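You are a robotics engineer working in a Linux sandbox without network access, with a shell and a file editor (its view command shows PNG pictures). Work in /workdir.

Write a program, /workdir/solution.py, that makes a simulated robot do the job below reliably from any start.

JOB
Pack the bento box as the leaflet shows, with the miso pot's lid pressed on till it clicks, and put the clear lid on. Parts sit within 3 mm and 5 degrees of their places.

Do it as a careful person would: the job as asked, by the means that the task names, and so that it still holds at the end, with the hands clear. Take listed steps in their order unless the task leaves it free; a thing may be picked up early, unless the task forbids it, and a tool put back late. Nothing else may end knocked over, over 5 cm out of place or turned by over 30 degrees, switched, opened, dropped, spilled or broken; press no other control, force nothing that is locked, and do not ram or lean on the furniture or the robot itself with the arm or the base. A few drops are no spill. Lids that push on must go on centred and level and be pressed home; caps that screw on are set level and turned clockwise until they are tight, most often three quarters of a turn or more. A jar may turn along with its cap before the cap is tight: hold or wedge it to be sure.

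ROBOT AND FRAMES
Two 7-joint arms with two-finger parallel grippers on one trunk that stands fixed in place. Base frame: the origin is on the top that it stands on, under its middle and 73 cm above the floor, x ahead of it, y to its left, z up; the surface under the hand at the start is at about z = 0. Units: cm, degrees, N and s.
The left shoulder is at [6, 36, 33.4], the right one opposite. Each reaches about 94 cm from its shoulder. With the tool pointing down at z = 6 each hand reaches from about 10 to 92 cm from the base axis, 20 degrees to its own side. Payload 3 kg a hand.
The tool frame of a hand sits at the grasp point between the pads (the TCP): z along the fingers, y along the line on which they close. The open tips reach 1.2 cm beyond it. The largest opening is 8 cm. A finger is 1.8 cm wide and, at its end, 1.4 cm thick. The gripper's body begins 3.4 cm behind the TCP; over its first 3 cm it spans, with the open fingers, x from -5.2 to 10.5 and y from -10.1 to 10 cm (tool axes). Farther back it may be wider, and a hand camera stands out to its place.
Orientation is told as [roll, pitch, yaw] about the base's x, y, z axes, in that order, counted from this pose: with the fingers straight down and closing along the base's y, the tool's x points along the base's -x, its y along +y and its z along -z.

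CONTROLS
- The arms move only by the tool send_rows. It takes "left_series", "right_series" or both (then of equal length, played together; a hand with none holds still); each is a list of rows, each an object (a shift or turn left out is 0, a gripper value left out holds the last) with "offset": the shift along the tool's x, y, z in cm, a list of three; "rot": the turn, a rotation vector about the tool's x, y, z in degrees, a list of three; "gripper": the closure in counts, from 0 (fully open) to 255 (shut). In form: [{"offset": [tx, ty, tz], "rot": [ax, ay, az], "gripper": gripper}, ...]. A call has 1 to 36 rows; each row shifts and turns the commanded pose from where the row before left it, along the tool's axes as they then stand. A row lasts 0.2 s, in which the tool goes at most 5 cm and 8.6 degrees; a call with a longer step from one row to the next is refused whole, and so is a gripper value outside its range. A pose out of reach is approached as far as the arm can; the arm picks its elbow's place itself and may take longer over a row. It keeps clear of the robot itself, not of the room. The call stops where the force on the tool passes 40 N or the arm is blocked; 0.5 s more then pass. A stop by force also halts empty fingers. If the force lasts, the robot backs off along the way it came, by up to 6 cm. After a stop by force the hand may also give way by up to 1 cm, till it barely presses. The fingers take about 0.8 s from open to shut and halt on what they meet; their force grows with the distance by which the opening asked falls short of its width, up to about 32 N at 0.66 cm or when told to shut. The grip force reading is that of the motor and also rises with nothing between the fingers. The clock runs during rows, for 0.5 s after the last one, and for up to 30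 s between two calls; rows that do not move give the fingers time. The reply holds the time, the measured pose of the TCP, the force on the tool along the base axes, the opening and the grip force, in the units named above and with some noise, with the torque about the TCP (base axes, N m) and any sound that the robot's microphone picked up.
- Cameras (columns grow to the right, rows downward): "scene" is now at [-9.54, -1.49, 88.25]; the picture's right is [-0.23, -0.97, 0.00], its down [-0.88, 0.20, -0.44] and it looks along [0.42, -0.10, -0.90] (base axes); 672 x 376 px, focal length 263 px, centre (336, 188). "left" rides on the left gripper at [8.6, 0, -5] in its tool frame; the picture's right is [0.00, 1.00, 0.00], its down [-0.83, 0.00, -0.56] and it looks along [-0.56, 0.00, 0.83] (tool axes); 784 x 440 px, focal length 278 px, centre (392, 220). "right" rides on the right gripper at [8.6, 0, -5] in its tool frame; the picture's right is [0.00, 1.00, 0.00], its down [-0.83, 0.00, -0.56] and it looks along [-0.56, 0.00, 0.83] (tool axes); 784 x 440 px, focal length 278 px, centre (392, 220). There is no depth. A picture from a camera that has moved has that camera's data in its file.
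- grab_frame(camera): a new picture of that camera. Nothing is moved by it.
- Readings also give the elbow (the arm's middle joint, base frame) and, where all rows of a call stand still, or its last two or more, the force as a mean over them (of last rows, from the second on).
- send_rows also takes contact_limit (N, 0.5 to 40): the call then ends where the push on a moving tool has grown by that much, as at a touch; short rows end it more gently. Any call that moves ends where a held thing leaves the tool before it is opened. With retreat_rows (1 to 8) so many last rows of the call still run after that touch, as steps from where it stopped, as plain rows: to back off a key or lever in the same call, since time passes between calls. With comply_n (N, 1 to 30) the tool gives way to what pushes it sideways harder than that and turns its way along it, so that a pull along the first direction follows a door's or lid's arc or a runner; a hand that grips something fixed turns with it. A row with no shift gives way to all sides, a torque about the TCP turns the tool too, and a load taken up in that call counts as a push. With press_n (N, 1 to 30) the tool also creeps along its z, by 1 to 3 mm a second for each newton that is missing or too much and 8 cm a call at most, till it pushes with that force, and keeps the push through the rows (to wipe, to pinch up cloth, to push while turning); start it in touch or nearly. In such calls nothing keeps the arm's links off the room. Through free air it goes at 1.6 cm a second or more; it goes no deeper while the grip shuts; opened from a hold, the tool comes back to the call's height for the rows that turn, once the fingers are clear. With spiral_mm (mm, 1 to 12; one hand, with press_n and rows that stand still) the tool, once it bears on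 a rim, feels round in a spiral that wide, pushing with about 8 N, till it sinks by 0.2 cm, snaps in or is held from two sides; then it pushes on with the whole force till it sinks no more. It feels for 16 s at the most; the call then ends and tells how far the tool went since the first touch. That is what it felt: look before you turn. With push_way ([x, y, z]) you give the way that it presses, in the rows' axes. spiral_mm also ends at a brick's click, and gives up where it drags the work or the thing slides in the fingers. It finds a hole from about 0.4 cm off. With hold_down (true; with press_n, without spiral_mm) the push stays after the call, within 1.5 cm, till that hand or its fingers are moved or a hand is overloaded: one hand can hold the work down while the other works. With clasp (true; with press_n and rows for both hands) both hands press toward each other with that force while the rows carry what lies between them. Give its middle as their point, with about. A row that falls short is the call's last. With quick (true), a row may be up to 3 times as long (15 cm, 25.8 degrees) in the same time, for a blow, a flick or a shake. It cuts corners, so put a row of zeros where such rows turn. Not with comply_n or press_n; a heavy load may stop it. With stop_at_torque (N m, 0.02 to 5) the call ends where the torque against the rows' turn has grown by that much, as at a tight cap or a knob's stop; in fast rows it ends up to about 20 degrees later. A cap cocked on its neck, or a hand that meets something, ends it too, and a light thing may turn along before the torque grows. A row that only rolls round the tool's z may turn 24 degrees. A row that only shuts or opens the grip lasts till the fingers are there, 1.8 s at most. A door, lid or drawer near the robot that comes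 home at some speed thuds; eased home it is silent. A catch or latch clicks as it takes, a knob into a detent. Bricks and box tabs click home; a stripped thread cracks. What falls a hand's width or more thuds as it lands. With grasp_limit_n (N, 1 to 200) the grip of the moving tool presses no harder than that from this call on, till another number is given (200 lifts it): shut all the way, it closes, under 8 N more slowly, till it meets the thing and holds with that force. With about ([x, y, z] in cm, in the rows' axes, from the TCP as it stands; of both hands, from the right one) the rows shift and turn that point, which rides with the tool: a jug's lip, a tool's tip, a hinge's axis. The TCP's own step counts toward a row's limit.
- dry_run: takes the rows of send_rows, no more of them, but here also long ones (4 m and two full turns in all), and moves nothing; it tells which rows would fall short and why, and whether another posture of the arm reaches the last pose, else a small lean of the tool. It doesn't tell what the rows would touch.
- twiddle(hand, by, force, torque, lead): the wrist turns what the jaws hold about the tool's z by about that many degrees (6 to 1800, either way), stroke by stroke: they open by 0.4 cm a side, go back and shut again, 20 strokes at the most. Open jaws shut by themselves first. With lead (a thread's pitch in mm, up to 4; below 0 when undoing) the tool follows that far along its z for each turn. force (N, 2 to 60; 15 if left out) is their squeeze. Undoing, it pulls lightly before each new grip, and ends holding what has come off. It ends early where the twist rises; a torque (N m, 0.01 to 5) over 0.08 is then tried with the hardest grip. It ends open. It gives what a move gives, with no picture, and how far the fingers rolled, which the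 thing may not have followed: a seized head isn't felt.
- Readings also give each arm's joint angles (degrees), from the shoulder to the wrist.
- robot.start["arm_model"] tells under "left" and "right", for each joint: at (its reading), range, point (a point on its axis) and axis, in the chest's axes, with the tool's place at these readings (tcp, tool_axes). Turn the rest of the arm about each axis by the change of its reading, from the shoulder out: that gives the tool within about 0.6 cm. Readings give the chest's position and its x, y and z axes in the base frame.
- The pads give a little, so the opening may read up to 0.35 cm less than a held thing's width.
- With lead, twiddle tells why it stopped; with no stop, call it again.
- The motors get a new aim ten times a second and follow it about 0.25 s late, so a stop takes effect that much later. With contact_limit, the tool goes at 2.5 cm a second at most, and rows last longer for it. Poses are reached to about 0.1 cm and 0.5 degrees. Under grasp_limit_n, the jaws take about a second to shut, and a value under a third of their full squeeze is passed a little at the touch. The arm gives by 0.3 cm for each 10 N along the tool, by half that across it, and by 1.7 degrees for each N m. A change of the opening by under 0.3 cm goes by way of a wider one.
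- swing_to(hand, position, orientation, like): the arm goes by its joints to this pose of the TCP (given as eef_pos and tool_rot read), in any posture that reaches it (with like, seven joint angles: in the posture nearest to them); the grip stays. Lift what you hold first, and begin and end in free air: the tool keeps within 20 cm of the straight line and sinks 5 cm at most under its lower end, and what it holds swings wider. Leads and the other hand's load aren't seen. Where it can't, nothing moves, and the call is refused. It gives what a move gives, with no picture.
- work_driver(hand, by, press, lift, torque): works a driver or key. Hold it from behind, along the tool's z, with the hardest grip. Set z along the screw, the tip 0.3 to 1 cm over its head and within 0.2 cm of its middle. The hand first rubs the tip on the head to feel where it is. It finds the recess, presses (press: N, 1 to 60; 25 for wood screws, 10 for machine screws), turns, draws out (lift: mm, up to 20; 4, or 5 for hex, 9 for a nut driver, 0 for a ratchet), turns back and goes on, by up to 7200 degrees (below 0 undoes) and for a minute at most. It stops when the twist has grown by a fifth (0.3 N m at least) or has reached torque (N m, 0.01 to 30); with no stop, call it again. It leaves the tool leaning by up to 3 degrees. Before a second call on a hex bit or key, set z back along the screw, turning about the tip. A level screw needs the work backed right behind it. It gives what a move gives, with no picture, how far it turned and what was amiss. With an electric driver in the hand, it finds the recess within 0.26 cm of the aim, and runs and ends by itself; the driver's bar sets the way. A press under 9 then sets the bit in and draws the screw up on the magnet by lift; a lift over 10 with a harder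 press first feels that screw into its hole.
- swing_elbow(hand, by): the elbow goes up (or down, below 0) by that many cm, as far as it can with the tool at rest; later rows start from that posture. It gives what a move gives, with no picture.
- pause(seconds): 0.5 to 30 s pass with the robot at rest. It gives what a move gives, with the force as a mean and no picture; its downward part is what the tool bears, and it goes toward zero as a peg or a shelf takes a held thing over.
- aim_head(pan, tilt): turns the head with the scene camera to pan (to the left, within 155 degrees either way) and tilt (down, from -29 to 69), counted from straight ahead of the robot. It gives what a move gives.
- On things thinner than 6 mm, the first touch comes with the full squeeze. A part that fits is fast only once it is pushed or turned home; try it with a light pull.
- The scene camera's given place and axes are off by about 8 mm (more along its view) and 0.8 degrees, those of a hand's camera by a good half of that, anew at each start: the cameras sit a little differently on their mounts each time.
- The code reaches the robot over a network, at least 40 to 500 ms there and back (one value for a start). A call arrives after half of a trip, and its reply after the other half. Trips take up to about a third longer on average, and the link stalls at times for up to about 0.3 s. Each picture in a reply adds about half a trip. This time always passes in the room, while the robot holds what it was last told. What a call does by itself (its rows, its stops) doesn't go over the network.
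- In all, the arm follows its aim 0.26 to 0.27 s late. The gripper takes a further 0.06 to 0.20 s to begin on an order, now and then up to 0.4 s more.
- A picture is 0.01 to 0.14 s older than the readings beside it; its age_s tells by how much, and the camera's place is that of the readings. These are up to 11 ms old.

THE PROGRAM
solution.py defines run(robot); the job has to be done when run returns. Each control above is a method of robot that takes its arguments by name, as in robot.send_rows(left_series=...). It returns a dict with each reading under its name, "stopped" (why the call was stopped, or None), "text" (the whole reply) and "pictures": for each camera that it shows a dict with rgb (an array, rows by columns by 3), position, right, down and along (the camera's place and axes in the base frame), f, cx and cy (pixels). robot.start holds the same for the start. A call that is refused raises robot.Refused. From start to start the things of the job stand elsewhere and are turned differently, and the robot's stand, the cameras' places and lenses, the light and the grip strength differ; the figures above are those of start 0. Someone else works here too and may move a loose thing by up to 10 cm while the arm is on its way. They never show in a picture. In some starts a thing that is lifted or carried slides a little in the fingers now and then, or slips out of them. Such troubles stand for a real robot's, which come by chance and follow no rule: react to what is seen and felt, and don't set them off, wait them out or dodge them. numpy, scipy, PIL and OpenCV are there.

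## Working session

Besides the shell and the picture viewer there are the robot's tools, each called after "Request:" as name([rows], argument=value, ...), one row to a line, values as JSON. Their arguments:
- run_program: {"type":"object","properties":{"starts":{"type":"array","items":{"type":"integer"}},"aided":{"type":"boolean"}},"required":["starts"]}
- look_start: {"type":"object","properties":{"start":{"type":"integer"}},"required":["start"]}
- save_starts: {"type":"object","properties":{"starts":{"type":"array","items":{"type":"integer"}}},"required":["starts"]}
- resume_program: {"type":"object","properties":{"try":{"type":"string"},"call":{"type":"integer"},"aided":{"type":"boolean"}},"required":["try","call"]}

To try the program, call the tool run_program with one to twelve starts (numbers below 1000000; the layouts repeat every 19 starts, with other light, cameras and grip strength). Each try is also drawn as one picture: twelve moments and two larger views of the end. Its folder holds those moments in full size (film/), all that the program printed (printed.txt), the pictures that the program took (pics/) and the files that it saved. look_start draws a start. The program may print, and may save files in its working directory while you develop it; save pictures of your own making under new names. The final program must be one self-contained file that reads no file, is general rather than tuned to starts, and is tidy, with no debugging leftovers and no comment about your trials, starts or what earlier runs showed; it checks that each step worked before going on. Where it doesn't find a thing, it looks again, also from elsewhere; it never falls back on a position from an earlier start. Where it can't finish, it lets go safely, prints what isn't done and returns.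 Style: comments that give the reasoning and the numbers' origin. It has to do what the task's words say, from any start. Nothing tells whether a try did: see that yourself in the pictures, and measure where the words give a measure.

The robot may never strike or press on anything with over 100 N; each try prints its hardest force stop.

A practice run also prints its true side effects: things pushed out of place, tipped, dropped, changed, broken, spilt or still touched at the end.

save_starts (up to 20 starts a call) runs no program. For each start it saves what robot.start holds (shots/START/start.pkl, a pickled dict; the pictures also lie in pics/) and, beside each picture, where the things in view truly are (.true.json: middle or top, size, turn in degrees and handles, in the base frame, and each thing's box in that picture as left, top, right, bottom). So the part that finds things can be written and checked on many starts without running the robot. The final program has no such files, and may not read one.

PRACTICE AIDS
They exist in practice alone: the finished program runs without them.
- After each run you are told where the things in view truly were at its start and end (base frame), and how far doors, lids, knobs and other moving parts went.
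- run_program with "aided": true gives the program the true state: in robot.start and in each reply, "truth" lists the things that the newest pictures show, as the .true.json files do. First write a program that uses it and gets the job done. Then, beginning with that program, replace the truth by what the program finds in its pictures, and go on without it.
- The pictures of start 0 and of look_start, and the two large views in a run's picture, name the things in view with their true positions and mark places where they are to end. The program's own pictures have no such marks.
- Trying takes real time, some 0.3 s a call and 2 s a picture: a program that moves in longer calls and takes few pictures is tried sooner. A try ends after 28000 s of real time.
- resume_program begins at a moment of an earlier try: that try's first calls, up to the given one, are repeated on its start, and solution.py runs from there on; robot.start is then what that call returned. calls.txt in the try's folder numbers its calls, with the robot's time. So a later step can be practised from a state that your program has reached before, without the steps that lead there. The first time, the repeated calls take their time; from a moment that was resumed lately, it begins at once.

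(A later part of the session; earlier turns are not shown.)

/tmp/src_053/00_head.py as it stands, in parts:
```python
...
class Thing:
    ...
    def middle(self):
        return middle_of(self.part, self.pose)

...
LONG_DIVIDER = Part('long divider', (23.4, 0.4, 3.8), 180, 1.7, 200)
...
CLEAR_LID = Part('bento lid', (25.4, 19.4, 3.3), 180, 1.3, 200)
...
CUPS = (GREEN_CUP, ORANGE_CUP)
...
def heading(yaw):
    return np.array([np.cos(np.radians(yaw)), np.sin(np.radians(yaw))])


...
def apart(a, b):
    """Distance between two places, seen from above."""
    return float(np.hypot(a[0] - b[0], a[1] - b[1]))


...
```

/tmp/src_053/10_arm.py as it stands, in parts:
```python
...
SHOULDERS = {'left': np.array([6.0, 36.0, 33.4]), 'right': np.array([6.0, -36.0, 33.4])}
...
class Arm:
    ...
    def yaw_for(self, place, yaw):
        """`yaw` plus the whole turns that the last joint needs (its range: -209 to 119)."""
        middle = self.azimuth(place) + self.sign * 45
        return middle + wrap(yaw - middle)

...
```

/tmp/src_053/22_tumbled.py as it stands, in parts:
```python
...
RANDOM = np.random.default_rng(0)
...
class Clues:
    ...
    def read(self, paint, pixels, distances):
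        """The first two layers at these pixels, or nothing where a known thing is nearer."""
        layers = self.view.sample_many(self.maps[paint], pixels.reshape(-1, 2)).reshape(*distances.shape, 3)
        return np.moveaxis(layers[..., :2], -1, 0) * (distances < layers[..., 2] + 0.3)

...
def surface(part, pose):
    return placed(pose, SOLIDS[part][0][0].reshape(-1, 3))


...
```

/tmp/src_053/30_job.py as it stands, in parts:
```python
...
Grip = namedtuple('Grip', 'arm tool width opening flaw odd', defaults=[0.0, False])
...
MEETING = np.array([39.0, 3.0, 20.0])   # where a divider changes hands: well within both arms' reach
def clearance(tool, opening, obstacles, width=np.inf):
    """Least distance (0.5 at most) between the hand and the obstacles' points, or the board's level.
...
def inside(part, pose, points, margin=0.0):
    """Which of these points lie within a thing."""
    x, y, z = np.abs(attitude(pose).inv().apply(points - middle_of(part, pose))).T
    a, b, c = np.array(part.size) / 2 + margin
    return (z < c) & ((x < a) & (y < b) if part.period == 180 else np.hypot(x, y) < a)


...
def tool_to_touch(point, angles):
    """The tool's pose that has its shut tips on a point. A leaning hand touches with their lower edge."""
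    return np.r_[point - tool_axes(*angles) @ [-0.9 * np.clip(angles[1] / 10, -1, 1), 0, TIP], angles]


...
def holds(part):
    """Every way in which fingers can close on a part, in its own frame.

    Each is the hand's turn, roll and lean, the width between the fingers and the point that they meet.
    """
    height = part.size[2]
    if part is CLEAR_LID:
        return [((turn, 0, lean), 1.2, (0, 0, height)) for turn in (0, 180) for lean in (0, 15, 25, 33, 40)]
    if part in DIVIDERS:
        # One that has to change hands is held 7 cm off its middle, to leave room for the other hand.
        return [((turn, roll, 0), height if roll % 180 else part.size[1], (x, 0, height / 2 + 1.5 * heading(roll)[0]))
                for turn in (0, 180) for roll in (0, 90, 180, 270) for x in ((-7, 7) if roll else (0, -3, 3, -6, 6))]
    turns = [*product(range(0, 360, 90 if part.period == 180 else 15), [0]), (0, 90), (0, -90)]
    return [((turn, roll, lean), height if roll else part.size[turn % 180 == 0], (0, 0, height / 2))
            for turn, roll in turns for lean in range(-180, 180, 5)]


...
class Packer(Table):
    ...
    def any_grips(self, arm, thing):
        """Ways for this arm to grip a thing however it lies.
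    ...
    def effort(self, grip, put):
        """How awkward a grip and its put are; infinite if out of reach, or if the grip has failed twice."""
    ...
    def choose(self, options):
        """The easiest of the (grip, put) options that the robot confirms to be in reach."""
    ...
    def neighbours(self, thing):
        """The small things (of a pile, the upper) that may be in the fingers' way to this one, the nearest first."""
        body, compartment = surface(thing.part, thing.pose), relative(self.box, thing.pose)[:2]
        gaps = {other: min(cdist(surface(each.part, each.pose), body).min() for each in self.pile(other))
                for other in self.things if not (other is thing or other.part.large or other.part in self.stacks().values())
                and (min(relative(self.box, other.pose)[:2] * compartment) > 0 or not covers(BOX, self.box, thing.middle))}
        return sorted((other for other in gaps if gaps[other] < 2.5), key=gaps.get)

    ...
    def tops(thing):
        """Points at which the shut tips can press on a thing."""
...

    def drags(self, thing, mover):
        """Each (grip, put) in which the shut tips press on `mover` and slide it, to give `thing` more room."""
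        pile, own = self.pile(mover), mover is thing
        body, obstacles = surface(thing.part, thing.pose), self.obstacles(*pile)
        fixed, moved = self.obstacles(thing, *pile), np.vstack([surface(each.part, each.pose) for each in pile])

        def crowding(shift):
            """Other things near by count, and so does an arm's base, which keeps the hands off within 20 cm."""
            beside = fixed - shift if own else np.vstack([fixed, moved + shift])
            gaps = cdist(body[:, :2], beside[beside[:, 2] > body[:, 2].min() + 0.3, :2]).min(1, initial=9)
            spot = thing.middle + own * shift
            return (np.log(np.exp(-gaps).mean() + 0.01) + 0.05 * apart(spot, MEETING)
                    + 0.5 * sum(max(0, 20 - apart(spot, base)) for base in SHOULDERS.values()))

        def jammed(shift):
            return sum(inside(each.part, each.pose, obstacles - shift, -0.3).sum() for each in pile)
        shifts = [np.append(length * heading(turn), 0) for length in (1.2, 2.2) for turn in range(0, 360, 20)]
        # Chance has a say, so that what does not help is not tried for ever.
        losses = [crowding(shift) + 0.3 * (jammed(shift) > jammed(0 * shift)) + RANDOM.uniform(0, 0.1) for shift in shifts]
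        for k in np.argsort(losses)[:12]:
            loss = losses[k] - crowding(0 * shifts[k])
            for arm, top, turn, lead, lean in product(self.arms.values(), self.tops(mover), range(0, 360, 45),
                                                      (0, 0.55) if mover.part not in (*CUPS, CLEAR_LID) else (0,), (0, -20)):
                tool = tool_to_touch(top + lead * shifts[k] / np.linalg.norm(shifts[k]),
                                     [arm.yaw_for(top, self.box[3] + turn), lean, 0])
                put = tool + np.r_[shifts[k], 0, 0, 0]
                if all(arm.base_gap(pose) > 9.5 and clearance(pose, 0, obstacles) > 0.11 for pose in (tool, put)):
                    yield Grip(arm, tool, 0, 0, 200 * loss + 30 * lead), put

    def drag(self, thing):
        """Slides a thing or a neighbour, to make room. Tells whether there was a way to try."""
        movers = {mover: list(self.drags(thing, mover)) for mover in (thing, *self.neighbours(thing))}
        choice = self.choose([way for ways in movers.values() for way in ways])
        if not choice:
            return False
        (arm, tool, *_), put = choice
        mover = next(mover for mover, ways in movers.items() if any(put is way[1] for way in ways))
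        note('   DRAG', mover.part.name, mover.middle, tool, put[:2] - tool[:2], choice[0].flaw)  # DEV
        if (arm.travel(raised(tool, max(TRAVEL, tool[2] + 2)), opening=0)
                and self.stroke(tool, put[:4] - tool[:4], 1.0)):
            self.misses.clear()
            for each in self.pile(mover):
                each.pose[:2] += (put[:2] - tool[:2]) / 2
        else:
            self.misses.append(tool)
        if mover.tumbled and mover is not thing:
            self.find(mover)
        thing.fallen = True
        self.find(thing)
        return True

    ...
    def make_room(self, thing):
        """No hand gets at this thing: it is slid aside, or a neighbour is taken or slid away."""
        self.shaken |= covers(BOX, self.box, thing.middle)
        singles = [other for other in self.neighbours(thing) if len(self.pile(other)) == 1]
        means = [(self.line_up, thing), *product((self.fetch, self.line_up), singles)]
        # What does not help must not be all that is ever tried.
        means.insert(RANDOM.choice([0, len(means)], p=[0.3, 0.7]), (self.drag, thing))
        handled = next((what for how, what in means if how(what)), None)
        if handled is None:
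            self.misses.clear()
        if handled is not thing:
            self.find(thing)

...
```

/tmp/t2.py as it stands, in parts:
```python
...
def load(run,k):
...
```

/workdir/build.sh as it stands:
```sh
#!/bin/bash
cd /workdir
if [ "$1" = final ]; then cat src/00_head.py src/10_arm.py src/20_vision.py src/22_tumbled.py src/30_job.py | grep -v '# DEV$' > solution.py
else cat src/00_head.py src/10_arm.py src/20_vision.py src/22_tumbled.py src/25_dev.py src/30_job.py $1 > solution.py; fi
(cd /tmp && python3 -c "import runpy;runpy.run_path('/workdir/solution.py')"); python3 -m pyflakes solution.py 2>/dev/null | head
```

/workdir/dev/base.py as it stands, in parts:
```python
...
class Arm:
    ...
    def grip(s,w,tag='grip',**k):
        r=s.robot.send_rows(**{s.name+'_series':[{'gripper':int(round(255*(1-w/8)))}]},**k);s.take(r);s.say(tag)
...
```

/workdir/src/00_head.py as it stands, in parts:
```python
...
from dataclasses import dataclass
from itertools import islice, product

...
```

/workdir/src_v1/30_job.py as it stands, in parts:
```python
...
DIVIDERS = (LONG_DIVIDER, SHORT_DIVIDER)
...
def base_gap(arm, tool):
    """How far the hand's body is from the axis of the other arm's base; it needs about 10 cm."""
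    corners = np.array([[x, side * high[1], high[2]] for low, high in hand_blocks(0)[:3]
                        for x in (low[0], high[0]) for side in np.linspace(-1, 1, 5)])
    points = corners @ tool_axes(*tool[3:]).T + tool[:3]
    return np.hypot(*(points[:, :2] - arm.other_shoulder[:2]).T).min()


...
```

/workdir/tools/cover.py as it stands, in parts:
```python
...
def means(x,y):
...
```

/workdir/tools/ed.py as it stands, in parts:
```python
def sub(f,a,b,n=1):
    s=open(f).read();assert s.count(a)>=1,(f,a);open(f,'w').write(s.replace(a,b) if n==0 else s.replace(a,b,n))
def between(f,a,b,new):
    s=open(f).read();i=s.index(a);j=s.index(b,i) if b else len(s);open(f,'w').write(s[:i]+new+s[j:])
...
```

```bash
cd /workdir; grep -v '^   \[pic' runs/054_start135/notes.txt | grep -v 'plainness\|   box\|LIES\|FIND' | cut -c1-200 | sed -n 60,110p; grep -n 'pic' runs/054_start135/notes.txt | sed -n 15,60p | cut -c1-80 | tr '\n' ' '
```

```text
 [ 0.34 -1.14  0.03 -0.04 -0.3   0.2 ]
   examine long divider 0.79 [ 46.36 -15.66   0.14] [ 59.5    0.   -87.49] tilt 87 true [46.3, -15.6, 0.2] yaw -121 tilt 90
   DRAG long divider [ 46.36 -15.66   0.14] [ 44.33 -19.11   1.62  92.54   0.     0.  ] [-0.21  1.18] 11.57
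 [-0.35  1.2   0.01  0.36  0.    0.4 ]
   examine long divider 0.78 [ 46.09 -14.63   0.15] [-120.65   -0.19   88.33] tilt 88 true [46.1, -14.6, 0.2] yaw -121 tilt 90
   DRAG long divider [ 46.09 -14.63   0.15] [ 44.05 -18.07   1.62  92.63   0.     0.  ] [ 0.21 -1.18] 2.49
 [ 0.12 -1.08  0.   -0.03  0.   -0.1 ]
   examine long divider 0.79 [ 46.19 -15.84   0.15] [-120.69   -0.1    87.82] tilt 88 true [46.2, -15.8, 0.2] yaw -121 tilt 90
   DRAG long divider [ 46.19 -15.84   0.15] [ 44.15 -19.28   1.63  92.58   0.     0.  ] [-0.21 -1.18] 13.75
 [-0.34 -1.23 -0.01 -0.18  0.    0.  ]
   examine long divider 0.79 [ 45.98 -16.99   0.14] [-120.67   -0.04   87.89] tilt 88 true [45.9, -16.9, 0.2] yaw -121 tilt 90
   DRAG long divider [ 45.98 -16.99   0.14] [ 43.94 -20.43   1.61  92.7    0.     0.  ] [0.21 1.18] -3.00
 [ 0.29  1.14  0.02 -0.4  -0.2   0.1 ]
   examine long divider 0.78 [ 46.22 -15.86   0.14] [ 59.4    0.03 -87.49] tilt 87 true [46.2, -15.8, 0.2] yaw -121 tilt 90
   DRAG long divider [ 46.22 -15.86   0.14] [ 44.18 -19.31   1.62  92.57   0.     0.  ] [0.21 1.18] 1.24
 [ 0.23  1.08 -0.    0.13  0.    0.  ]
   examine long divider 0.75 [ 46.36 -14.84   0.14] [-120.76   -0.01   92.31] tilt 92 true [46.3, -14.8, 0.2] yaw -121 tilt 90
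   DRAG long divider [ 46.36 -14.84   0.14] [ 44.32 -18.28   1.62  92.61   0.     0.  ] [-0.21 -1.18] 5.34
 [-0.14 -1.11  0.   -0.41  0.    0.  ]
   examine long divider 0.78 [ 46.19 -15.95   0.13] [-120.69   -0.06   87.91] tilt 88 true [46.2, -15.9, 0.2] yaw -121 tilt 90
   DRAG long divider [ 46.19 -15.95   0.13] [ 44.15 -19.39   1.61  92.68   0.     0.  ] [-0.21  1.18] 13.02
 [-0.18  0.95  0.03  0.12 -0.2  -0.3 ]
   examine long divider 0.78 [ 45.97 -14.89   0.13] [ 59.45   0.22 -88.86] tilt 89 true [46.0, -14.8, 0.2] yaw -120 tilt 90
   DRAG long divider [ 45.97 -14.89   0.13] [ 43.94 -18.33   1.58  92.69   0.     0.  ] [ 0.21 -1.18] -0.33
 [ 0.19 -1.15  0.06  0.01 -0.1   0.  ]
   examine long divider 0.79 [ 46.12 -16.04   0.16] [ 59.37  -0.02 -86.91] tilt 87 true [46.1, -16.0, 0.2] yaw -121 tilt 90
BRING long divider [ 47.75 -17.     0.06  59.37  -0.02 -86.91] right [ 42.6  -22.09   1.2   59.37  -0.02   3.09] 5.40 put [32.    2.26 20.74  0.    0.   45.  ] rescue
calibrated left [ 0.25 -0.44 -0.4  -0.25  0.05  0.05] [ 31.37  -4.96   0.   -87.3 ] 0.71
   shut [ 0.05 -0.02  0.22  0.03  0.12 -0.39] 3.67
   HAND OVER [ 0.02 -0.02 -0.07  0.1   0.2  -0.1 ] 0.37 [-0.18 -0.21  0.53] [-0.02  0.01  0.03  0.2   0.   -0.1 ]
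   carried 0.37 slide [ 0.02 -0.03 -0.07  0.2 ] tilt 1
   slot True [ 0.03 -0.    0.15] 0.12
   slot True [-0.07  0.03 -0.05] -0.48
   slot True [-0.06  0.06  0.06] 0.32
   slot True [ 0.08 -0.02 -0.01] -0.18
   aside 0
   slot True [-0.02  0.    0.08] 0.22
   pressed 0.01
RESULT long divider true [ 0.1  -0.    0.    0.14] tilt 0 top 4.3
BRING short divider [  42.58  -36.67    1.   -101.53] right [ 42.58 -36.67   4.3   78.47   0.     0.  ] 1.80 put [31.47 -5.23  3.8   2.86  0.    0.  ]
   ends short divider err [ 0.   -0.07  0.   -0.01]
   hover [-0.02  0.07  0.   -0.07] 0.92
   shut [ 0.01  0.04 -0.09  0.41 -0.1  -0.3 ] 0.35
   carried 0.36 slide [ 0.12 -0.07  0.01 -0.1 ] tilt 0
   slot True [ 0.11 -0.02 -0.01] -0.16
   slot True [0.08 0.07 0.  ] -0.36
   slot True [-0.03 -0.06 -0.07] 0.14
   slot True [0.02 0.03 0.04] 0.04
   aside 0
   slot True [-0.03 -0.02  0.06] 0.04
   pressed 0.03
42:   [pic 14 call 39 t 69 locate_box] 44:   [pic 15 call 41 t 71 look_round] 45:   [pic 16 call 43 t 73 look_round] 46:   [pic 17 call 45 t 76 look_round] 47:   [pic 18 call 48 t 79 look_round] 54:   [pic 19 call 51 t 87 locate_box] 56:   [pic 20 call 54 t 95 free_spots] 61:   [pic 21 call 69 t 130 locate_box] 63:   [pic 22 call 71 t 132 look_round] 64:   [pic 23 call 73 t 133 look_round] 65:   [pic 24 call 75 t 135 look_round] 66:   [pic 25 call 77 t 137 look_round] 70:   [pic 26 call 79 t 143 locate_box] 72:   [pic 27 call 81 t 145 look_round] 73:   [pic 28 call 83 t 147 look_round] 74:   [pic 29 call 85 t 149 look_round] 75:   [pic 30 call 88 t 153 look_round] 83:   [pic 31 call 100 t 180 locate_box] 85:   [pic 32 call 102 t 183 look_round] 86:   [pic 33 call 104 t 185 look_round] 87:   [pic 34 call 106 t 187 look_round] 88:   [pic 35 call 109 t 192 look_round] 96:   [pic 36 call 119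 t 218 locate_box] 98:   [pic 37 call 121 t 221 look_round] 99:   [pic 38 call 123 t 223 look_round] 100:   [pic 39 call 125 t 226 look_round] 101:   [pic 40 call 128 t 230 look_round] 106:   [pic 41 call 131 t 240 free_spots] 108:   [pic 42 call 134 t 245 sight] 113:   [pic 43 call 146 t 269 locate_box] 115:   [pic 44 call 148 t 272 look_round] 116:   [pic 45 call 150 t 274 look_round] 117:   [pic 46 call 152 t 278 look_round] 118:   [pic 47 call 155 t 283 look_round] 126:   [pic 48 call 165 t 310 locate_box] 128:   [pic 49 call 167 t 313 look_round] 129:   [pic 50 call 169 t 316 look_round] 130:   [pic 51 call 171 t 319 look_round] 131:   [pic 52 call 174 t 323 look_round] 136:   [pic 53 call 177 t 334 free_spots] 138:   [pic 54 call 180 t 338 sight] 143:   [pic 55 call 192 t 362 locate_box] 145:   [pic 56 call 194 t 365 look_round] 146:   [pic 57 call 196 t 366 look_round] 147:   [pic 58 call 198 t 369 look_round] 148:   [pic 59 call 201 t 373 look_round] 
```

```bash
cd /workdir; cat tools/ed.py; cat > /tmp/e1.py <<'EOF'
exec(open('/workdir/tools/ed.py').read())
sub(J, """        # One that has to change hands is held 7 cm off its middle, to leave room for the other hand.
        return [((turn, roll, 0), height if roll % 180 else part.size[1], (x, 0, height / 2 + 1.5 * heading(roll)[0]))
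                for turn in (0, 180) for roll in (0, 90, 180, 270) for x in ((-7, 7) if roll else (0, -3, 3, -6, 6))]
""", """        # One that has to change hands is held 7 cm or more off its middle, to leave room for the other hand.
        ends = np.outer((7, 8.5, 10) if part is LONG_DIVIDER else (7,), (-1, 1)).ravel()
        return [((turn, roll, 0), height if roll % 180 else part.size[1], (x, 0, height / 2 + 1.5 * heading(roll)[0]))
                for turn in (0, 180) for roll in (0, 90, 180, 270) for x in (ends if roll else (0, -3, 3, -6, 6))]
""", 1)
between(J, "    def drags(self, thing, mover):", "        choice = self.choose([way for ways in movers.values()", '''    def jams(self, mover, shifts):
        """For each shift, whether it takes a thing and its seat farther into other things."""
        pile = self.pile(mover)
        obstacles = self.obstacles(*pile)
        before, *after = (sum(inside(each.part, each.pose, obstacles - shift, -0.3 + 0.6 * each.part.large).sum()
                              for each in pile) for shift in (np.zeros(3), *shifts))
        return np.array(after) > before

    def loosening(self, thing, mover):
        """(shift, flaw) for the slides of `mover` that leave `thing` least crowded."""
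        pile, own = self.pile(mover), mover is thing
        body, fixed = surface(thing.part, thing.pose), self.obstacles(thing, *pile)
        moved = np.vstack([surface(each.part, each.pose) for each in pile])

        def crowding(shift):
            """Other things near by count, and so does an arm's base, which keeps the hands off within 20 cm."""
            beside = fixed - shift if own else np.vstack([fixed, moved + shift])
            gaps = cdist(body[:, :2], beside[beside[:, 2] > body[:, 2].min() + 0.3, :2]).min(1, initial=9)
            spot = thing.middle + own * shift
            return (np.log(np.exp(-gaps).mean() + 0.01) + 0.05 * apart(spot, MEETING)
                    + 0.5 * sum(max(0, 20 - apart(spot, base)) for base in SHOULDERS.values()))
        shifts = [np.append(length * heading(turn), 0) for length in (1.2, 2.2) for turn in range(0, 360, 20)]
        # Chance has a say, so that what does not help is not tried for ever.
        losses = (np.array([crowding(shift) for shift in shifts]) - crowding(np.zeros(3))
                  + 0.3 * self.jams(mover, shifts) + RANDOM.uniform(0, 0.1, len(shifts)))
        return [(shifts[k], 200 * losses[k]) for k in np.argsort(losses)[:12]]

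    def ways_out(self, divider):
        """(shift, flaw) for slides towards the nearest places where the hand, 20 cm wide, has room to grip a divider."""
        pose, ways = divider.pose, []
        directions = [np.append(heading(pose[3] + turn), 0) for turn in range(0, 360, 10)]
        for length in np.arange(0.7, 20, 0.7):
            directions = list(compress(directions, ~self.jams(divider, [length * each for each in directions])))
            for direction in directions:
                divider.pose = pose + np.r_[length * direction, 0, 0, 0]
                if any(self.effort(grip, grip.tool) < np.inf
                       for arm in self.arms.values() for grip in self.any_grips(arm, divider)):
                    ways.append((min(length + 0.5, 3.2) * direction, 20 * length + RANDOM.uniform(0, 20)))
            divider.pose = pose
            if len(ways) > 3 or not directions:
                break
        return ways

    def drags(self, mover, slides):
        """Each (grip, put) in which the shut tips press on a thing and make one of these slides."""
        obstacles = self.obstacles(*self.pile(mover))
        leads = (0,) if mover.part in (*CUPS, CLEAR_LID) else (0, 0.55)
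        for (shift, flaw), arm, top, turn, lead, lean in product(slides, self.arms.values(), self.tops(mover),
                                                                 range(0, 360, 45), leads, (0, -20)):
            angles = [arm.yaw_for(top, self.box[3] + turn), lean, 0]
            tool = tool_to_touch(top + lead * shift / np.linalg.norm(shift), angles)
            put = tool + np.r_[shift, 0, 0, 0]
            if all(arm.base_gap(pose) > 9.5 and clearance(pose, 0, obstacles) > 0.11 for pose in (tool, put)):
                yield Grip(arm, tool, 0, 0, flaw + 30 * lead), put

    def slide_out(self, thing):
        return self.drag(thing, {thing: self.ways_out(thing)})

    def loosen(self, thing):
        return self.drag(thing, {mover: self.loosening(thing, mover) for mover in (thing, *self.neighbours(thing))})

    def drag(self, thing, slides):
        """Slides a thing or a neighbour in the best of the ways given for each. Tells whether one could be tried."""
        movers = {mover: list(self.drags(mover, slides[mover])) for mover in slides}
''')
sub(J, """        means.insert(RANDOM.choice([0, len(means)], p=[0.3, 0.7]), (self.drag, thing))
""", """        means.insert(RANDOM.choice([0, len(means)], p=[0.3, 0.7]), (self.loosen, thing))
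        if thing.part in DIVIDERS:
            means.insert(RANDOM.choice([0, 1], p=[0.8, 0.2]), (self.slide_out, thing))
""", 1)
sub(H, "from itertools import islice, product", "from itertools import compress, islice, product", 1)
EOF
cp -r src /tmp/src_054; python3 /tmp/e1.py; ./build.sh; sed -n '/def drag(self, thing, slides)/,/def line_up/p' src/30_job.py
```

```text
def sub(f,a,b,n=1):
    s=open(f).read();assert s.count(a)>=1,(f,a);open(f,'w').write(s.replace(a,b) if n==0 else s.replace(a,b,n))
def between(f,a,b,new):
    s=open(f).read();i=s.index(a);j=s.index(b,i) if b else len(s);open(f,'w').write(s[:i]+new+s[j:])
T='/workdir/src/22_tumbled.py'
H,A,V,J,D=['/workdir/src/%s.py'%n for n in ('00_head','10_arm','20_vision','30_job','25_dev')]
    def drag(self, thing, slides):
        """Slides a thing or a neighbour in the best of the ways given for each. Tells whether one could be tried."""
        movers = {mover: list(self.drags(mover, slides[mover])) for mover in slides}
        choice = self.choose([way for ways in movers.values() for way in ways])
        if not choice:
            return False
        (arm, tool, *_), put = choice
        mover = next(mover for mover, ways in movers.items() if any(put is way[1] for way in ways))
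        note('   DRAG', mover.part.name, mover.middle, tool, put[:2] - tool[:2], choice[0].flaw)  # DEV
        if (arm.travel(raised(tool, max(TRAVEL, tool[2] + 2)), opening=0)
                and self.stroke(tool, put[:4] - tool[:4], 1.0)):
            self.misses.clear()
            for each in self.pile(mover):
                each.pose[:2] += (put[:2] - tool[:2]) / 2
        else:
            self.misses.append(tool)
        if mover.tumbled and mover is not thing:
            self.find(mover)
        thing.fallen = True
        self.find(thing)
        return True

    def line_up(self, thing):
```

```bash
cd /workdir; cat > /tmp/e2.py <<'EOF'
exec(open('/workdir/tools/ed.py').read())
between(J, "    def jams(self, mover, shifts):", "    def loosening(", '''    def jams(self, mover, shifts):
        """For each shift, whether it takes a thing or its seat farther into what stands as high as its foot."""
        pile, counts = self.pile(mover), 0
        obstacles = self.obstacles(*pile)
        for each in pile:
            points = obstacles[obstacles[:, 2] > surface(each.part, each.pose)[:, 2].min() - 0.2]
            points[:, 2] = each.middle[2]
            margin = 0.3 if each.part in DIVIDERS else -0.3
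            counts += np.array([inside(each.part, each.pose, points - shift, margin).sum() for shift in (0, *shifts)])
        return counts[1:] > counts[0]

''')
EOF
python3 /tmp/e2.py; ./build.sh; cat > /tmp/t7.py <<'EOF'
import sys;sys.argv=['x']
exec(open('/tmp/t2.py').read().split("if __name__")[0])
L=pickle.load(open('/workdir/runs/054_start135/log.pkl','rb'))
for k in (19,26,31,36,43,48,55,60,65):
    P=load('054_start135',k);t=[t for t in P.things if t.part is LONG_DIVIDER][0]
    t0=time.time();g=[x for a in P.arms.values() for x in P.any_grips(a,t) if P.effort(x,x.tool)<1e9];t1=time.time()
    w=P.ways_out(t);t2=time.time();d=sorted(P.drags(t,w),key=lambda x:P.effort(*x))
    print(k,t.middle,t.pose[3:],'grips',len(g),'%.2f'%(t1-t0),'ways',[(s[:2],round(f)) for s,f in w][:5],'%.1f'%(t2-t1),len(d),d and d[0][0].tool,'%.1f'%(time.time()-t2))
EOF
python3 /tmp/t7.py
```

```text
19 [ 44.46 -23.57   1.06] [-117.62   -3.02   77.87] grips 0 0.01 ways [(array([1.95, 2.53]), 61), (array([1.95, 2.53]), 70), (array([1.95, 2.53]), 102), (array([1.48, 2.84]), 99), (array([0.97, 3.05]), 103)] 0.4 732 [ 42.61 -27.11   3.09  92.69   0.     0.  ] 0.5
26 [ 44.46 -23.57   1.06] [-117.62   -3.02   77.87] grips 0 0.01 ways [(array([1.48, 2.84]), 84), (array([0.97, 3.05]), 85), (array([1.48, 2.84]), 102), (array([0.97, 3.05]), 109), (array([0.42, 3.17]), 106)] 1.7 914 [ 42.61 -27.11   3.09  92.56   0.     0.  ] 0.6
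31 [ 45.   -22.5    0.81] [ 59.09   3.2  -86.71] grips 0 0.02 ways [(array([-2.42,  2.1 ]), 69), (array([-2.75,  1.64]), 64), (array([-2.99,  1.14]), 76), (array([-3.14,  0.61]), 69), (array([-3.2 ,  0.05]), 64)] 1.1 842 [ 45.   -22.5    2.37  92.57   0.     0.  ] 0.7
36 [ 45.29 -20.51   0.71] [  59.89   -0.   -110.84] grips 0 0.02 ways [] 1.2 0 [] 0.0
43 [ 45.39 -19.95   0.18] [ 59.53  -0.02 -86.36] grips 0 0.02 ways [(array([1.62, 2.76]), 74), (array([1.12, 3.  ]), 63), (array([0.58, 3.15]), 62), (array([0.03, 3.2 ]), 63)] 0.4 428 [ 43.36 -23.39   1.7   92.53   0.     0.  ] 0.4
48 [ 45.55 -18.86   0.18] [ 59.49  -0.11 -88.1 ] grips 0 0.02 ways [(array([0.96, 1.64]), 46), (array([1.23, 1.44]), 40)] 0.3 210 [ 43.52 -22.3    1.64  92.57   0.     0.  ] 0.2
55 [ 45.69 -17.82   0.18] [-120.44    0.02   87.3 ] grips 0 0.02 ways [(array([ 1.2 , -0.01]), 31), (array([1.04, 0.59]), 19), (array([0.93, 0.76]), 15), (array([0.78, 0.91]), 17), (array([0.61, 1.03]), 30)] 0.3 1074 [ 43.66 -21.27   1.67  92.66   0.     0.  ] 1.0
60 [ 45.88 -16.74   0.16] [ 59.44   0.1  -87.28] grips 2 0.02 ways [(array([0.61, 1.03]), 33), (array([-0.4 ,  1.13]), 33), (array([-0.91,  0.78]), 23), (array([-1.03,  0.61]), 34), (array([-1.13, -0.4 ]), 23)] 0.2 1830 [ 43.84 -20.18   1.66  92.57   0.     0.  ] 1.7
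65 [ 46.12 -15.01   0.12] [-120.51   -0.1    88.5 ] grips 0 0.02 ways [] 0.8 0 [] 0.0
```

```bash
cd /workdir; cat > /tmp/t8.py <<'EOF'
import sys;sys.argv=['x']
exec(open('/tmp/t2.py').read().split("if __name__")[0])
def draw(P,t,extra=()):
    im=np.full((700,560,3),255,np.uint8)
    px=lambda p:(int((15-p[1])*8),int((65-p[0])*8))
    for p in P.obstacles(t): cv2.circle(im,px(p),1,(0,0,0),-1)
    for p in surface(t.part,t.pose): cv2.circle(im,px(p),1,(0,0,255),-1)
    for p,c in extra: cv2.circle(im,px(p),2,c,-1)
    return im[:400]
ims=[]
for k in (36,65):
    P=load('054_start135',k);t=[t for t in P.things if t.part is LONG_DIVIDER][0];pose=t.pose;ex=[]
    for dx in np.arange(-6,6,.6):
        for dy in np.arange(-10,25,.6):
            t.pose=pose+[dx,dy,0,0,0,0]
            if any(P.effort(g,g.tool)<1e9 for a in P.arms.values() for g in P.any_grips(a,t)): ex.append((t.middle,(0,180,0)))
    t.pose=pose;ex.append((t.middle,(255,0,0)));ims.append(draw(P,t,ex))
cv2.imwrite('/workdir/view/m.png',np.hstack(ims))
EOF
python3 /tmp/t8.py
```

```text
(no output)
```

View /workdir/view/m.png

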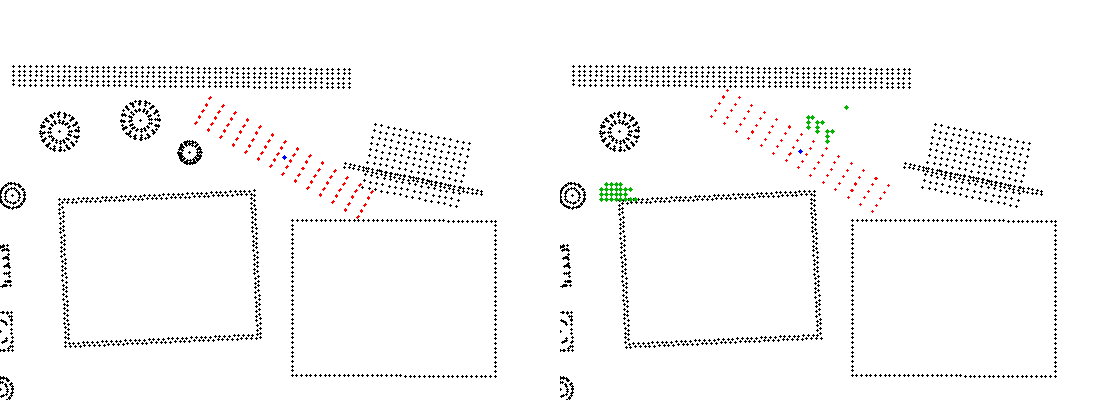

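```bash
cd /workdir; for f in runs/0[3-5]*/notes.txt; do grep -v '^   \[pic' $f | grep -A4 'rescue$' | grep -E 'rescue$|shut|MISSED|HAND OVER|LOST' | sed "s#^#$(basename $(dirname $f)) #" | cut -c1-170; done | tail -70; grep -n 'close_on' runs/054_start135/trace.txt | sed -n '20,36p' | cut -c1-260
```

```text
040_start23 BRING short divider [ 42.64 -23.23  -0.13 148.43  -0.09   1.12] right [ 42.68 -23.18   3.17 148.43  -0.09   1.12] 2.00 put [ 31.13  -4.3    3.8  176.92   0.  
040_start23    shut [-0.01  0.05 -0.   -0.13  0.19  0.28] 0.33
041_start21 BRING short divider [  44.42  -22.1     0.05 -131.32    0.    -85.27] right [ 41.16 -28.55   1.25  48.68  -0.    -4.73] 4.40 put [ 41.    -0.74  22.74 180.   
041_start21    MISSED [-0.14  0.23  1.86 -0.28  0.2  -0.17] 4.38
041_start21 BRING short divider [ 44.53 -22.09   0.15  48.58  -0.05  90.16] right [ 41.33 -28.6    1.19  48.58  -0.05   0.16] 5.40 put [ 41.    -0.74  22.74 180.     0.  
041_start21    MISSED [ 0.04  0.01  2.23 -0.28 -0.25 -0.16] 5.37
041_start21 BRING short divider [ 44.52 -22.13   0.18  48.66   0.09  90.51] right [ 41.33 -28.64   1.23  48.66   0.09   0.51] 5.40 put [ 41.    -0.74  22.74 180.     0.  
041_start21    MISSED [ 0.14 -0.04  2.22  0.04  0.01 -0.21] 5.34
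041_start21 BRING short divider [  44.54  -22.13    0.16 -131.24    0.08  -90.69] right [ 41.36 -28.65   1.18  48.76  -0.08   0.69] 5.40 put [ 41.    -0.74  22.74 180.   
041_start21    MISSED [-0.1  -0.04  2.31  0.04 -0.12  0.01] 5.35
041_start21 BRING short divider [ 44.54 -22.12   0.28  48.92  -0.    93.24] right [ 41.41 -28.69   1.22  48.92  -0.     3.24] 5.40 put [ 41.    -0.74  22.74 180.     0.  
041_start21    MISSED [ 0.08 -0.1   2.39  0.08 -0.2  -0.34] 5.37
041_start21 BRING short divider [  44.5   -22.14    0.25 -131.54    0.17  -92.41] right [ 41.31 -28.66   1.2   48.46  -0.17   2.41] 5.40 put [ 41.    -0.74  22.74 180.   
041_start21    MISSED [ 0.09 -0.09  2.37 -0.06  0.07 -0.21] 5.36
041_start21 BRING short divider [ 44.5  -22.02   0.21  48.04  -0.02  91.88] right [ 41.26 -28.52   1.2   48.04  -0.02   1.88] 5.40 put [ 41.    -0.74  22.74 180.     0.  
041_start21    MISSED [ 0.04  0.07  2.35  0.16  0.02 -0.08] 5.34
041_start21 BRING short divider [ 44.48 -22.04   0.11  47.93   0.32  90.  ] right [ 41.2  -28.5    1.    47.93   0.32   0.  ] 5.40 put [ 41.   -0.6  22.6 180.    0.  -45.
041_start21    MISSED [-0.01 -0.01  2.44  0.17 -0.32  0.1 ] 5.37
041_start21 BRING short divider [ 44.46 -22.01   0.24  47.65   0.05  91.6 ] right [ 41.17 -28.48   1.24  47.65   0.05   1.6 ] 4.80 put [ 41.    -0.74  22.74 180.     0.  
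041_start21    MISSED [-0.09 -0.16  2.3  -0.05 -0.05 -0.1 ] 4.74
041_start21 BRING short divider [ 44.47 -22.01   0.21  47.68  -0.1   92.22] right [ 41.19 -28.5    1.18  47.68  -0.1    2.22] 4.80 put [ 41.    -0.74  22.74 180.     0.  
041_start21    MISSED [ 0.1  -0.05  2.37 -0.18 -0.   -0.32] 4.79
041_start34 BRING long divider [ 35.36  -5.24   3.23 -90.04 -13.07  90.15] right [33.46  1.72  2.23 89.96 13.07 -0.15] 5.40 put [41.   -0.42 22.42  0.    0.   45.  ] resc
041_start34    shut [ 0.09  0.06 -0.02  0.04  0.33  0.15] 3.72
041_start34    HAND OVER [-0.02  0.02  0.01 -0.2  -0.2   0.3 ] 0.38 [-0.1  -0.7   0.71] [-0.04  0.02  0.08  0.    0.1   0.3 ]
041_start35 BRING short divider [ 45.97 -33.51   2.38  86.31   0.3   91.28] right [ 47.44 -40.61   3.43  86.31   0.3    1.28] 5.40 put [ 41.    -0.74  22.74 180.     0.  
041_start35    shut [-0.05  0.01  0.09  0.09 -0.2  -0.38] 3.66
041_start35    HAND OVER [-0.01  0.02 -0.02 -0.3   0.1   0.1 ] 0.33 [-0.1  -0.07  0.17] [-0.01  0.04 -0.01  0.1  -0.1   0.  ]
041_start36 BRING short divider [ 41.48 -30.04   0.06  14.36   0.01 -90.14] right [ 47.79 -26.46   1.1   14.36   0.01  -0.14] 5.40 put [41.   -0.74 22.74  0.    0.   45. 
041_start36    shut [ 0.05 -0.01  0.19  0.24 -0.21 -0.16] 3.65
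041_start36    HAND OVER [-0.05  0.02 -0.03 -0.6  -0.5  -0.  ] 0.31 [-0.22  0.11  0.12] [ 0.01  0.01 -0.03  0.    0.3  -0.1 ]
042_start21 BRING short divider [ 43.45 -18.68   1.36  71.37   4.43  99.62] right [ 43.05 -25.9    1.88  71.37   4.43   9.62] 5.40 put [ 41.    -0.21  22.21 180.     0.  
042_start21    shut [ 0.02  0.03  0.05 -0.07  0.07 -0.32] 3.69
042_start21    HAND OVER [ 0.01 -0.05  0.03 -0.1  -0.1  -0.1 ] 0.33 [ 0.18  0.02 -0.04] [-0.01  0.02 -0.02  0.1  -0.4  -0.1 ]
042_start21 BRING short divider [  43.98  -20.84    0.09 -126.85    0.24  -88.13] right [ 41.27 -27.56   1.17  53.15  -0.24  -1.87] 4.80 put [ 41.    -0.74  22.74 180.   
042_start21    shut [ 0.04  0.02  0.18  0.25  0.14 -0.13] 3.70
042_start21    HAND OVER [-0.05  0.09  0.   -0.1  -0.2  -0.5 ] 0.33 [-0.23  0.02  0.12] [ 0.05  0.02 -0.    0.1   0.   -0.  ]
042_start34 BRING long divider [ 36.33  -8.67   3.68 -90.36 -15.41  -2.73] right [36.49 -7.8   6.85 89.64 15.41  2.73] 2.00 put [31.4  -0.42  3.8  87.96  0.    0.  ] resc
042_start34    shut [-0.02  0.02  0.04  0.16 -0.31  0.07] 0.37
042_start35 BRING short divider [ 45.91 -33.5    2.33 -86.51  -0.25 -92.73] left [ 47.42 -26.39   3.26 -86.51  -0.25  -2.73] 5.40 put [  41.      0.74   22.74 -180.      
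042_start35    shut [-0.   -0.07 -0.06 -0.19 -0.15 -0.17] 3.71
042_start35    HAND OVER [-0.02 -0.01  0.03  0.2  -0.3  -0.3 ] 0.34 [-0.36  1.38  1.03] [ 0.05  0.08 -0.01 -0.2  -0.1  -0.1 ]
042_start36 BRING short divider [ 43.66 -30.69   0.91  31.82   4.59 -92.37] right [ 48.64 -25.32   1.31  31.82   4.59  -2.37] 5.40 put [41.   -0.74 22.74  0.    0.   45. 
049_start122 BRING short divider [ 39.97 -23.54   0.06 -38.02   0.05 -89.89] right [ 46.66 -26.36   1.11 141.98  -0.05  -0.11] 5.40 put [ 46.     2.26  20.74 180.     0. 
049_start122    shut [-0.04 -0.07  0.14  0.02  0.15  0.01] 3.69
049_start122    HAND OVER [ 0.01 -0.03  0.   -0.4  -0.1  -0.1 ] 0.34 [ 0.01 -0.31  0.35] [-0.04 -0.05 -0.02  0.3  -0.1   0.4 ]
049_start129 BRING long divider [ 44.28 -17.09   3.27 114.37 -16.06 -89.66] right [ 39.88 -11.96   6.04 114.37 -16.06   0.34] 5.40 put [46.   2.4 20.6  0.   0.  45. ] res
049_start129 BRING short divider [ 45.03 -23.01   0.06 -59.26  -0.03 -87.19] right [ 43.04 -16.05   1.19 120.74   0.03  -2.81] 5.40 put [ 32.     2.26  20.74 180.     0. 
049_start129    MISSED [-0.08 -0.03  1.33  0.06 -0.13  0.11] 5.36
049_start129 BRING short divider [ 45.05 -22.99   0.09 -59.23   0.13 -87.09] right [ 43.06 -16.03   1.25 120.77  -0.13  -2.91] 5.40 put [ 32.     2.26  20.74 180.     0. 
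049_start129    MISSED [-0.15 -0.01  1.26  0.33 -0.07  0.31] 5.36
050_start129 BRING long divider [ 45.58 -17.45   0.07 -92.21  -0.11  90.01] right [ 43.41 -24.37   1.13  87.79   0.11  -0.01] 4.40 put [32.    2.26 20.74  0.    0.   45. 
050_start129    shut [-0.03 -0.05  0.09 -0.09 -0.11 -0.09] 3.71
050_start129 BRING short divider [ 45.06 -22.27   0.15 -58.11  -0.17 -91.08] right [ 42.99 -15.31   1.14 121.89   0.17   1.08] 4.40 put [ 32.     2.26  20.74 180.     0. 
050_start129    shut [ 0.06  0.01  0.15  0.31 -0.07 -0.28] 3.68
050_start129    HAND OVER [ 0.04  0.02 -0.02  0.2   0.4  -0.2 ] 0.29 [ 0.18 -0.64  0.68] [-0.01 -0.04 -0.07  0.1   0.3  -0.3 ]
054_start135 BRING long divider [ 47.75 -17.     0.06  59.37  -0.02 -86.91] right [ 42.6  -22.09   1.2   59.37  -0.02   3.09] 5.40 put [32.    2.26 20.74  0.    0.   45. 
054_start135    shut [ 0.05 -0.02  0.22  0.03  0.12 -0.39] 3.67
054_start135    HAND OVER [ 0.02 -0.02 -0.07  0.1   0.2  -0.1 ] 0.37 [-0.18 -0.21  0.53] [-0.02  0.01  0.03  0.2   0.   -0.1 ]
337:462 t860 send_ r take/close_on/feel_to n5 at [ 42.7 -36.6   4.2  78.4   0.   -0.3] e [-0.05  0.15 -0.03  0.34  0.    0.  ] o1.74 F [-0.5 -0.2  0.9] J [ -1  14   0 160   0   6 -79] 
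338:463 t861 send_ r take/close_on/shut n1 at [ 42.7 -36.6   4.2  78.4  -0.1  -0.3] e [-0.05  0.16 -0.04  0.34 -0.1   0.  ] o0.35 F [ 0.4 -0.1  0. ] J [ -1  14   0 160   0   6 -79] 
364:492 t901 send_ r take/close_on/feel_to n7 at [31.8 15.5  5.6 90.5 -0.1  0.2] e [-0.01  0.03 -0.05 -0.17 -0.2   0.2 ] o6.42 F [0.  0.3 0.6] J [ 52  32  10 120 -11  29 -20] 
365:493 t902 send_ r take/close_on/trim n1 at [31.8 15.4  5.6 91.   0.  -0.3] e [-0.    0.    0.01  0.05 -0.17 -0.17] o6.42 F [ 0.  -0.5  1.3] J [ 53  32  10 121 -12  28 -20] 
366:494 t903 send_ r take/close_on/feel_to n3 at [31.7 15.5  4.1 91.   0.   0.2] e [-0.1   0.07  0.02  0.12 -0.17  0.03] o6.42 F [ 0.1  0.2 -0.9] J [ 53  34  10 120 -12  27 -20] 
367:495 t904 send_ r take/close_on/shut n1 at [31.7 15.5  4.1 91.   0.   0.2] e [-0.11  0.07  0.02  0.12 -0.17  0.03] o4.97 F [0.4 0.4 0.8] J [ 52  34  10 120 -12  27 -20] 
380:512 t924 send_ r take/close_on/feel_to n7 at [31.7 21.8  5.5 91.  -0.1  0.4] e [ 0.03 -0.03 -0.04  0.05  0.    0.2 ] o6.37 F [ 0.  -0.4  0.5] J [ 52  39  14 107 -15  36 -16] 
381:513 t925 send_ r take/close_on/trim n1 at [31.6 21.9  5.4 91.  -0.1 -0.2] e [ 0.01  0.   -0.12  0.13 -0.07 -0.14] o6.37 F [-0.9 -0.2  0.3] J [ 53  39  14 107 -16  35 -15] 
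382:514 t926 send_ r take/close_on/feel_to n3 at [31.5 22.   4.1 90.5 -0.2  0.3] e [-0.01  0.05 -0.08 -0.24 -0.27  0.16] o6.37 F [-0.4 -0.4  0.2] J [ 53  41  14 107 -15  34 -15] 
383:515 t928 send_ r take/close_on/shut n1 at [31.5 21.9  4.1 90.5 -0.2  0.3] e [-0.02  0.04 -0.08 -0.24 -0.27  0.16] o4.95 F [ 0.1 -1.5 -0.1] J [ 53  41  14 107 -15  34 -15] 
397:533 t951 send_ r take/close_on/feel_to n7 at [31.3 28.4  5.7 90.9 -0.1  0. ] e [ 0.02 -0.07  0.1   0.02 -0.1   0.  ] o6.40 F [-0.9  0.6  0.9] J [ 65  46   5  92  -5  42 -20] 
398:534 t952 send_ r take/close_on/trim n1 at [31.3 28.4  5.6 90.9 -0.1  0. ] e [-0.05 -0.07  0.15 -0.07 -0.17  0.  ] o6.40 F [ 0.9 -0.3 -0.5] J [ 65  46   5  92  -5  42 -20] 
399:535 t953 send_ r take/close_on/trim n1 at [31.4 28.4  5.5 90.9 -0.1  0. ] e [ 0.02 -0.06  0.09 -0.15 -0.23  0.  ] o6.40 F [0.4 0.2 0.1] J [ 64  46   4  92  -5  42 -20] 
400:536 t954 send_ r take/close_on/feel_to n3 at [31.4 28.4  4.  90.9  0.4  0. ] e [ 0.05 -0.01 -0.   -0.28  0.17  0.  ] o6.40 F [ 0.1 -0.4  0.5] J [ 65  48   4  90  -5  42 -19] 
401:537 t956 send_ r take/close_on/shut n1 at [31.4 28.4  4.  90.9  0.4  0. ] e [ 0.05 -0.01 -0.01 -0.28  0.17  0.  ] o4.96 F [-0.2  0.3  0.2] J [ 65  48   4  90  -5  42 -19] 
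414:554 t979 send_ r take/close_on/feel_to n7 at [23.6 15.2  4.9 91.8  0.   0. ] e [-0.02  0.12 -0.06  0.17  0.   -0.1 ] o6.19 F [-0.4 -0.2 -0.1] J [ 63  28   7 128  -9  24 -14] 
415:555 t980 send_ r take/close_on/feel_to n3 at [23.5 15.2  3.6 91.3  0.   0. ] e [-0.04  0.11 -0.07 -0.2   0.   -0.1 ] o6.19 F [ 0.3  0.4 -0.6] J [ 63  30   7 127  -9  23 -14] 
```

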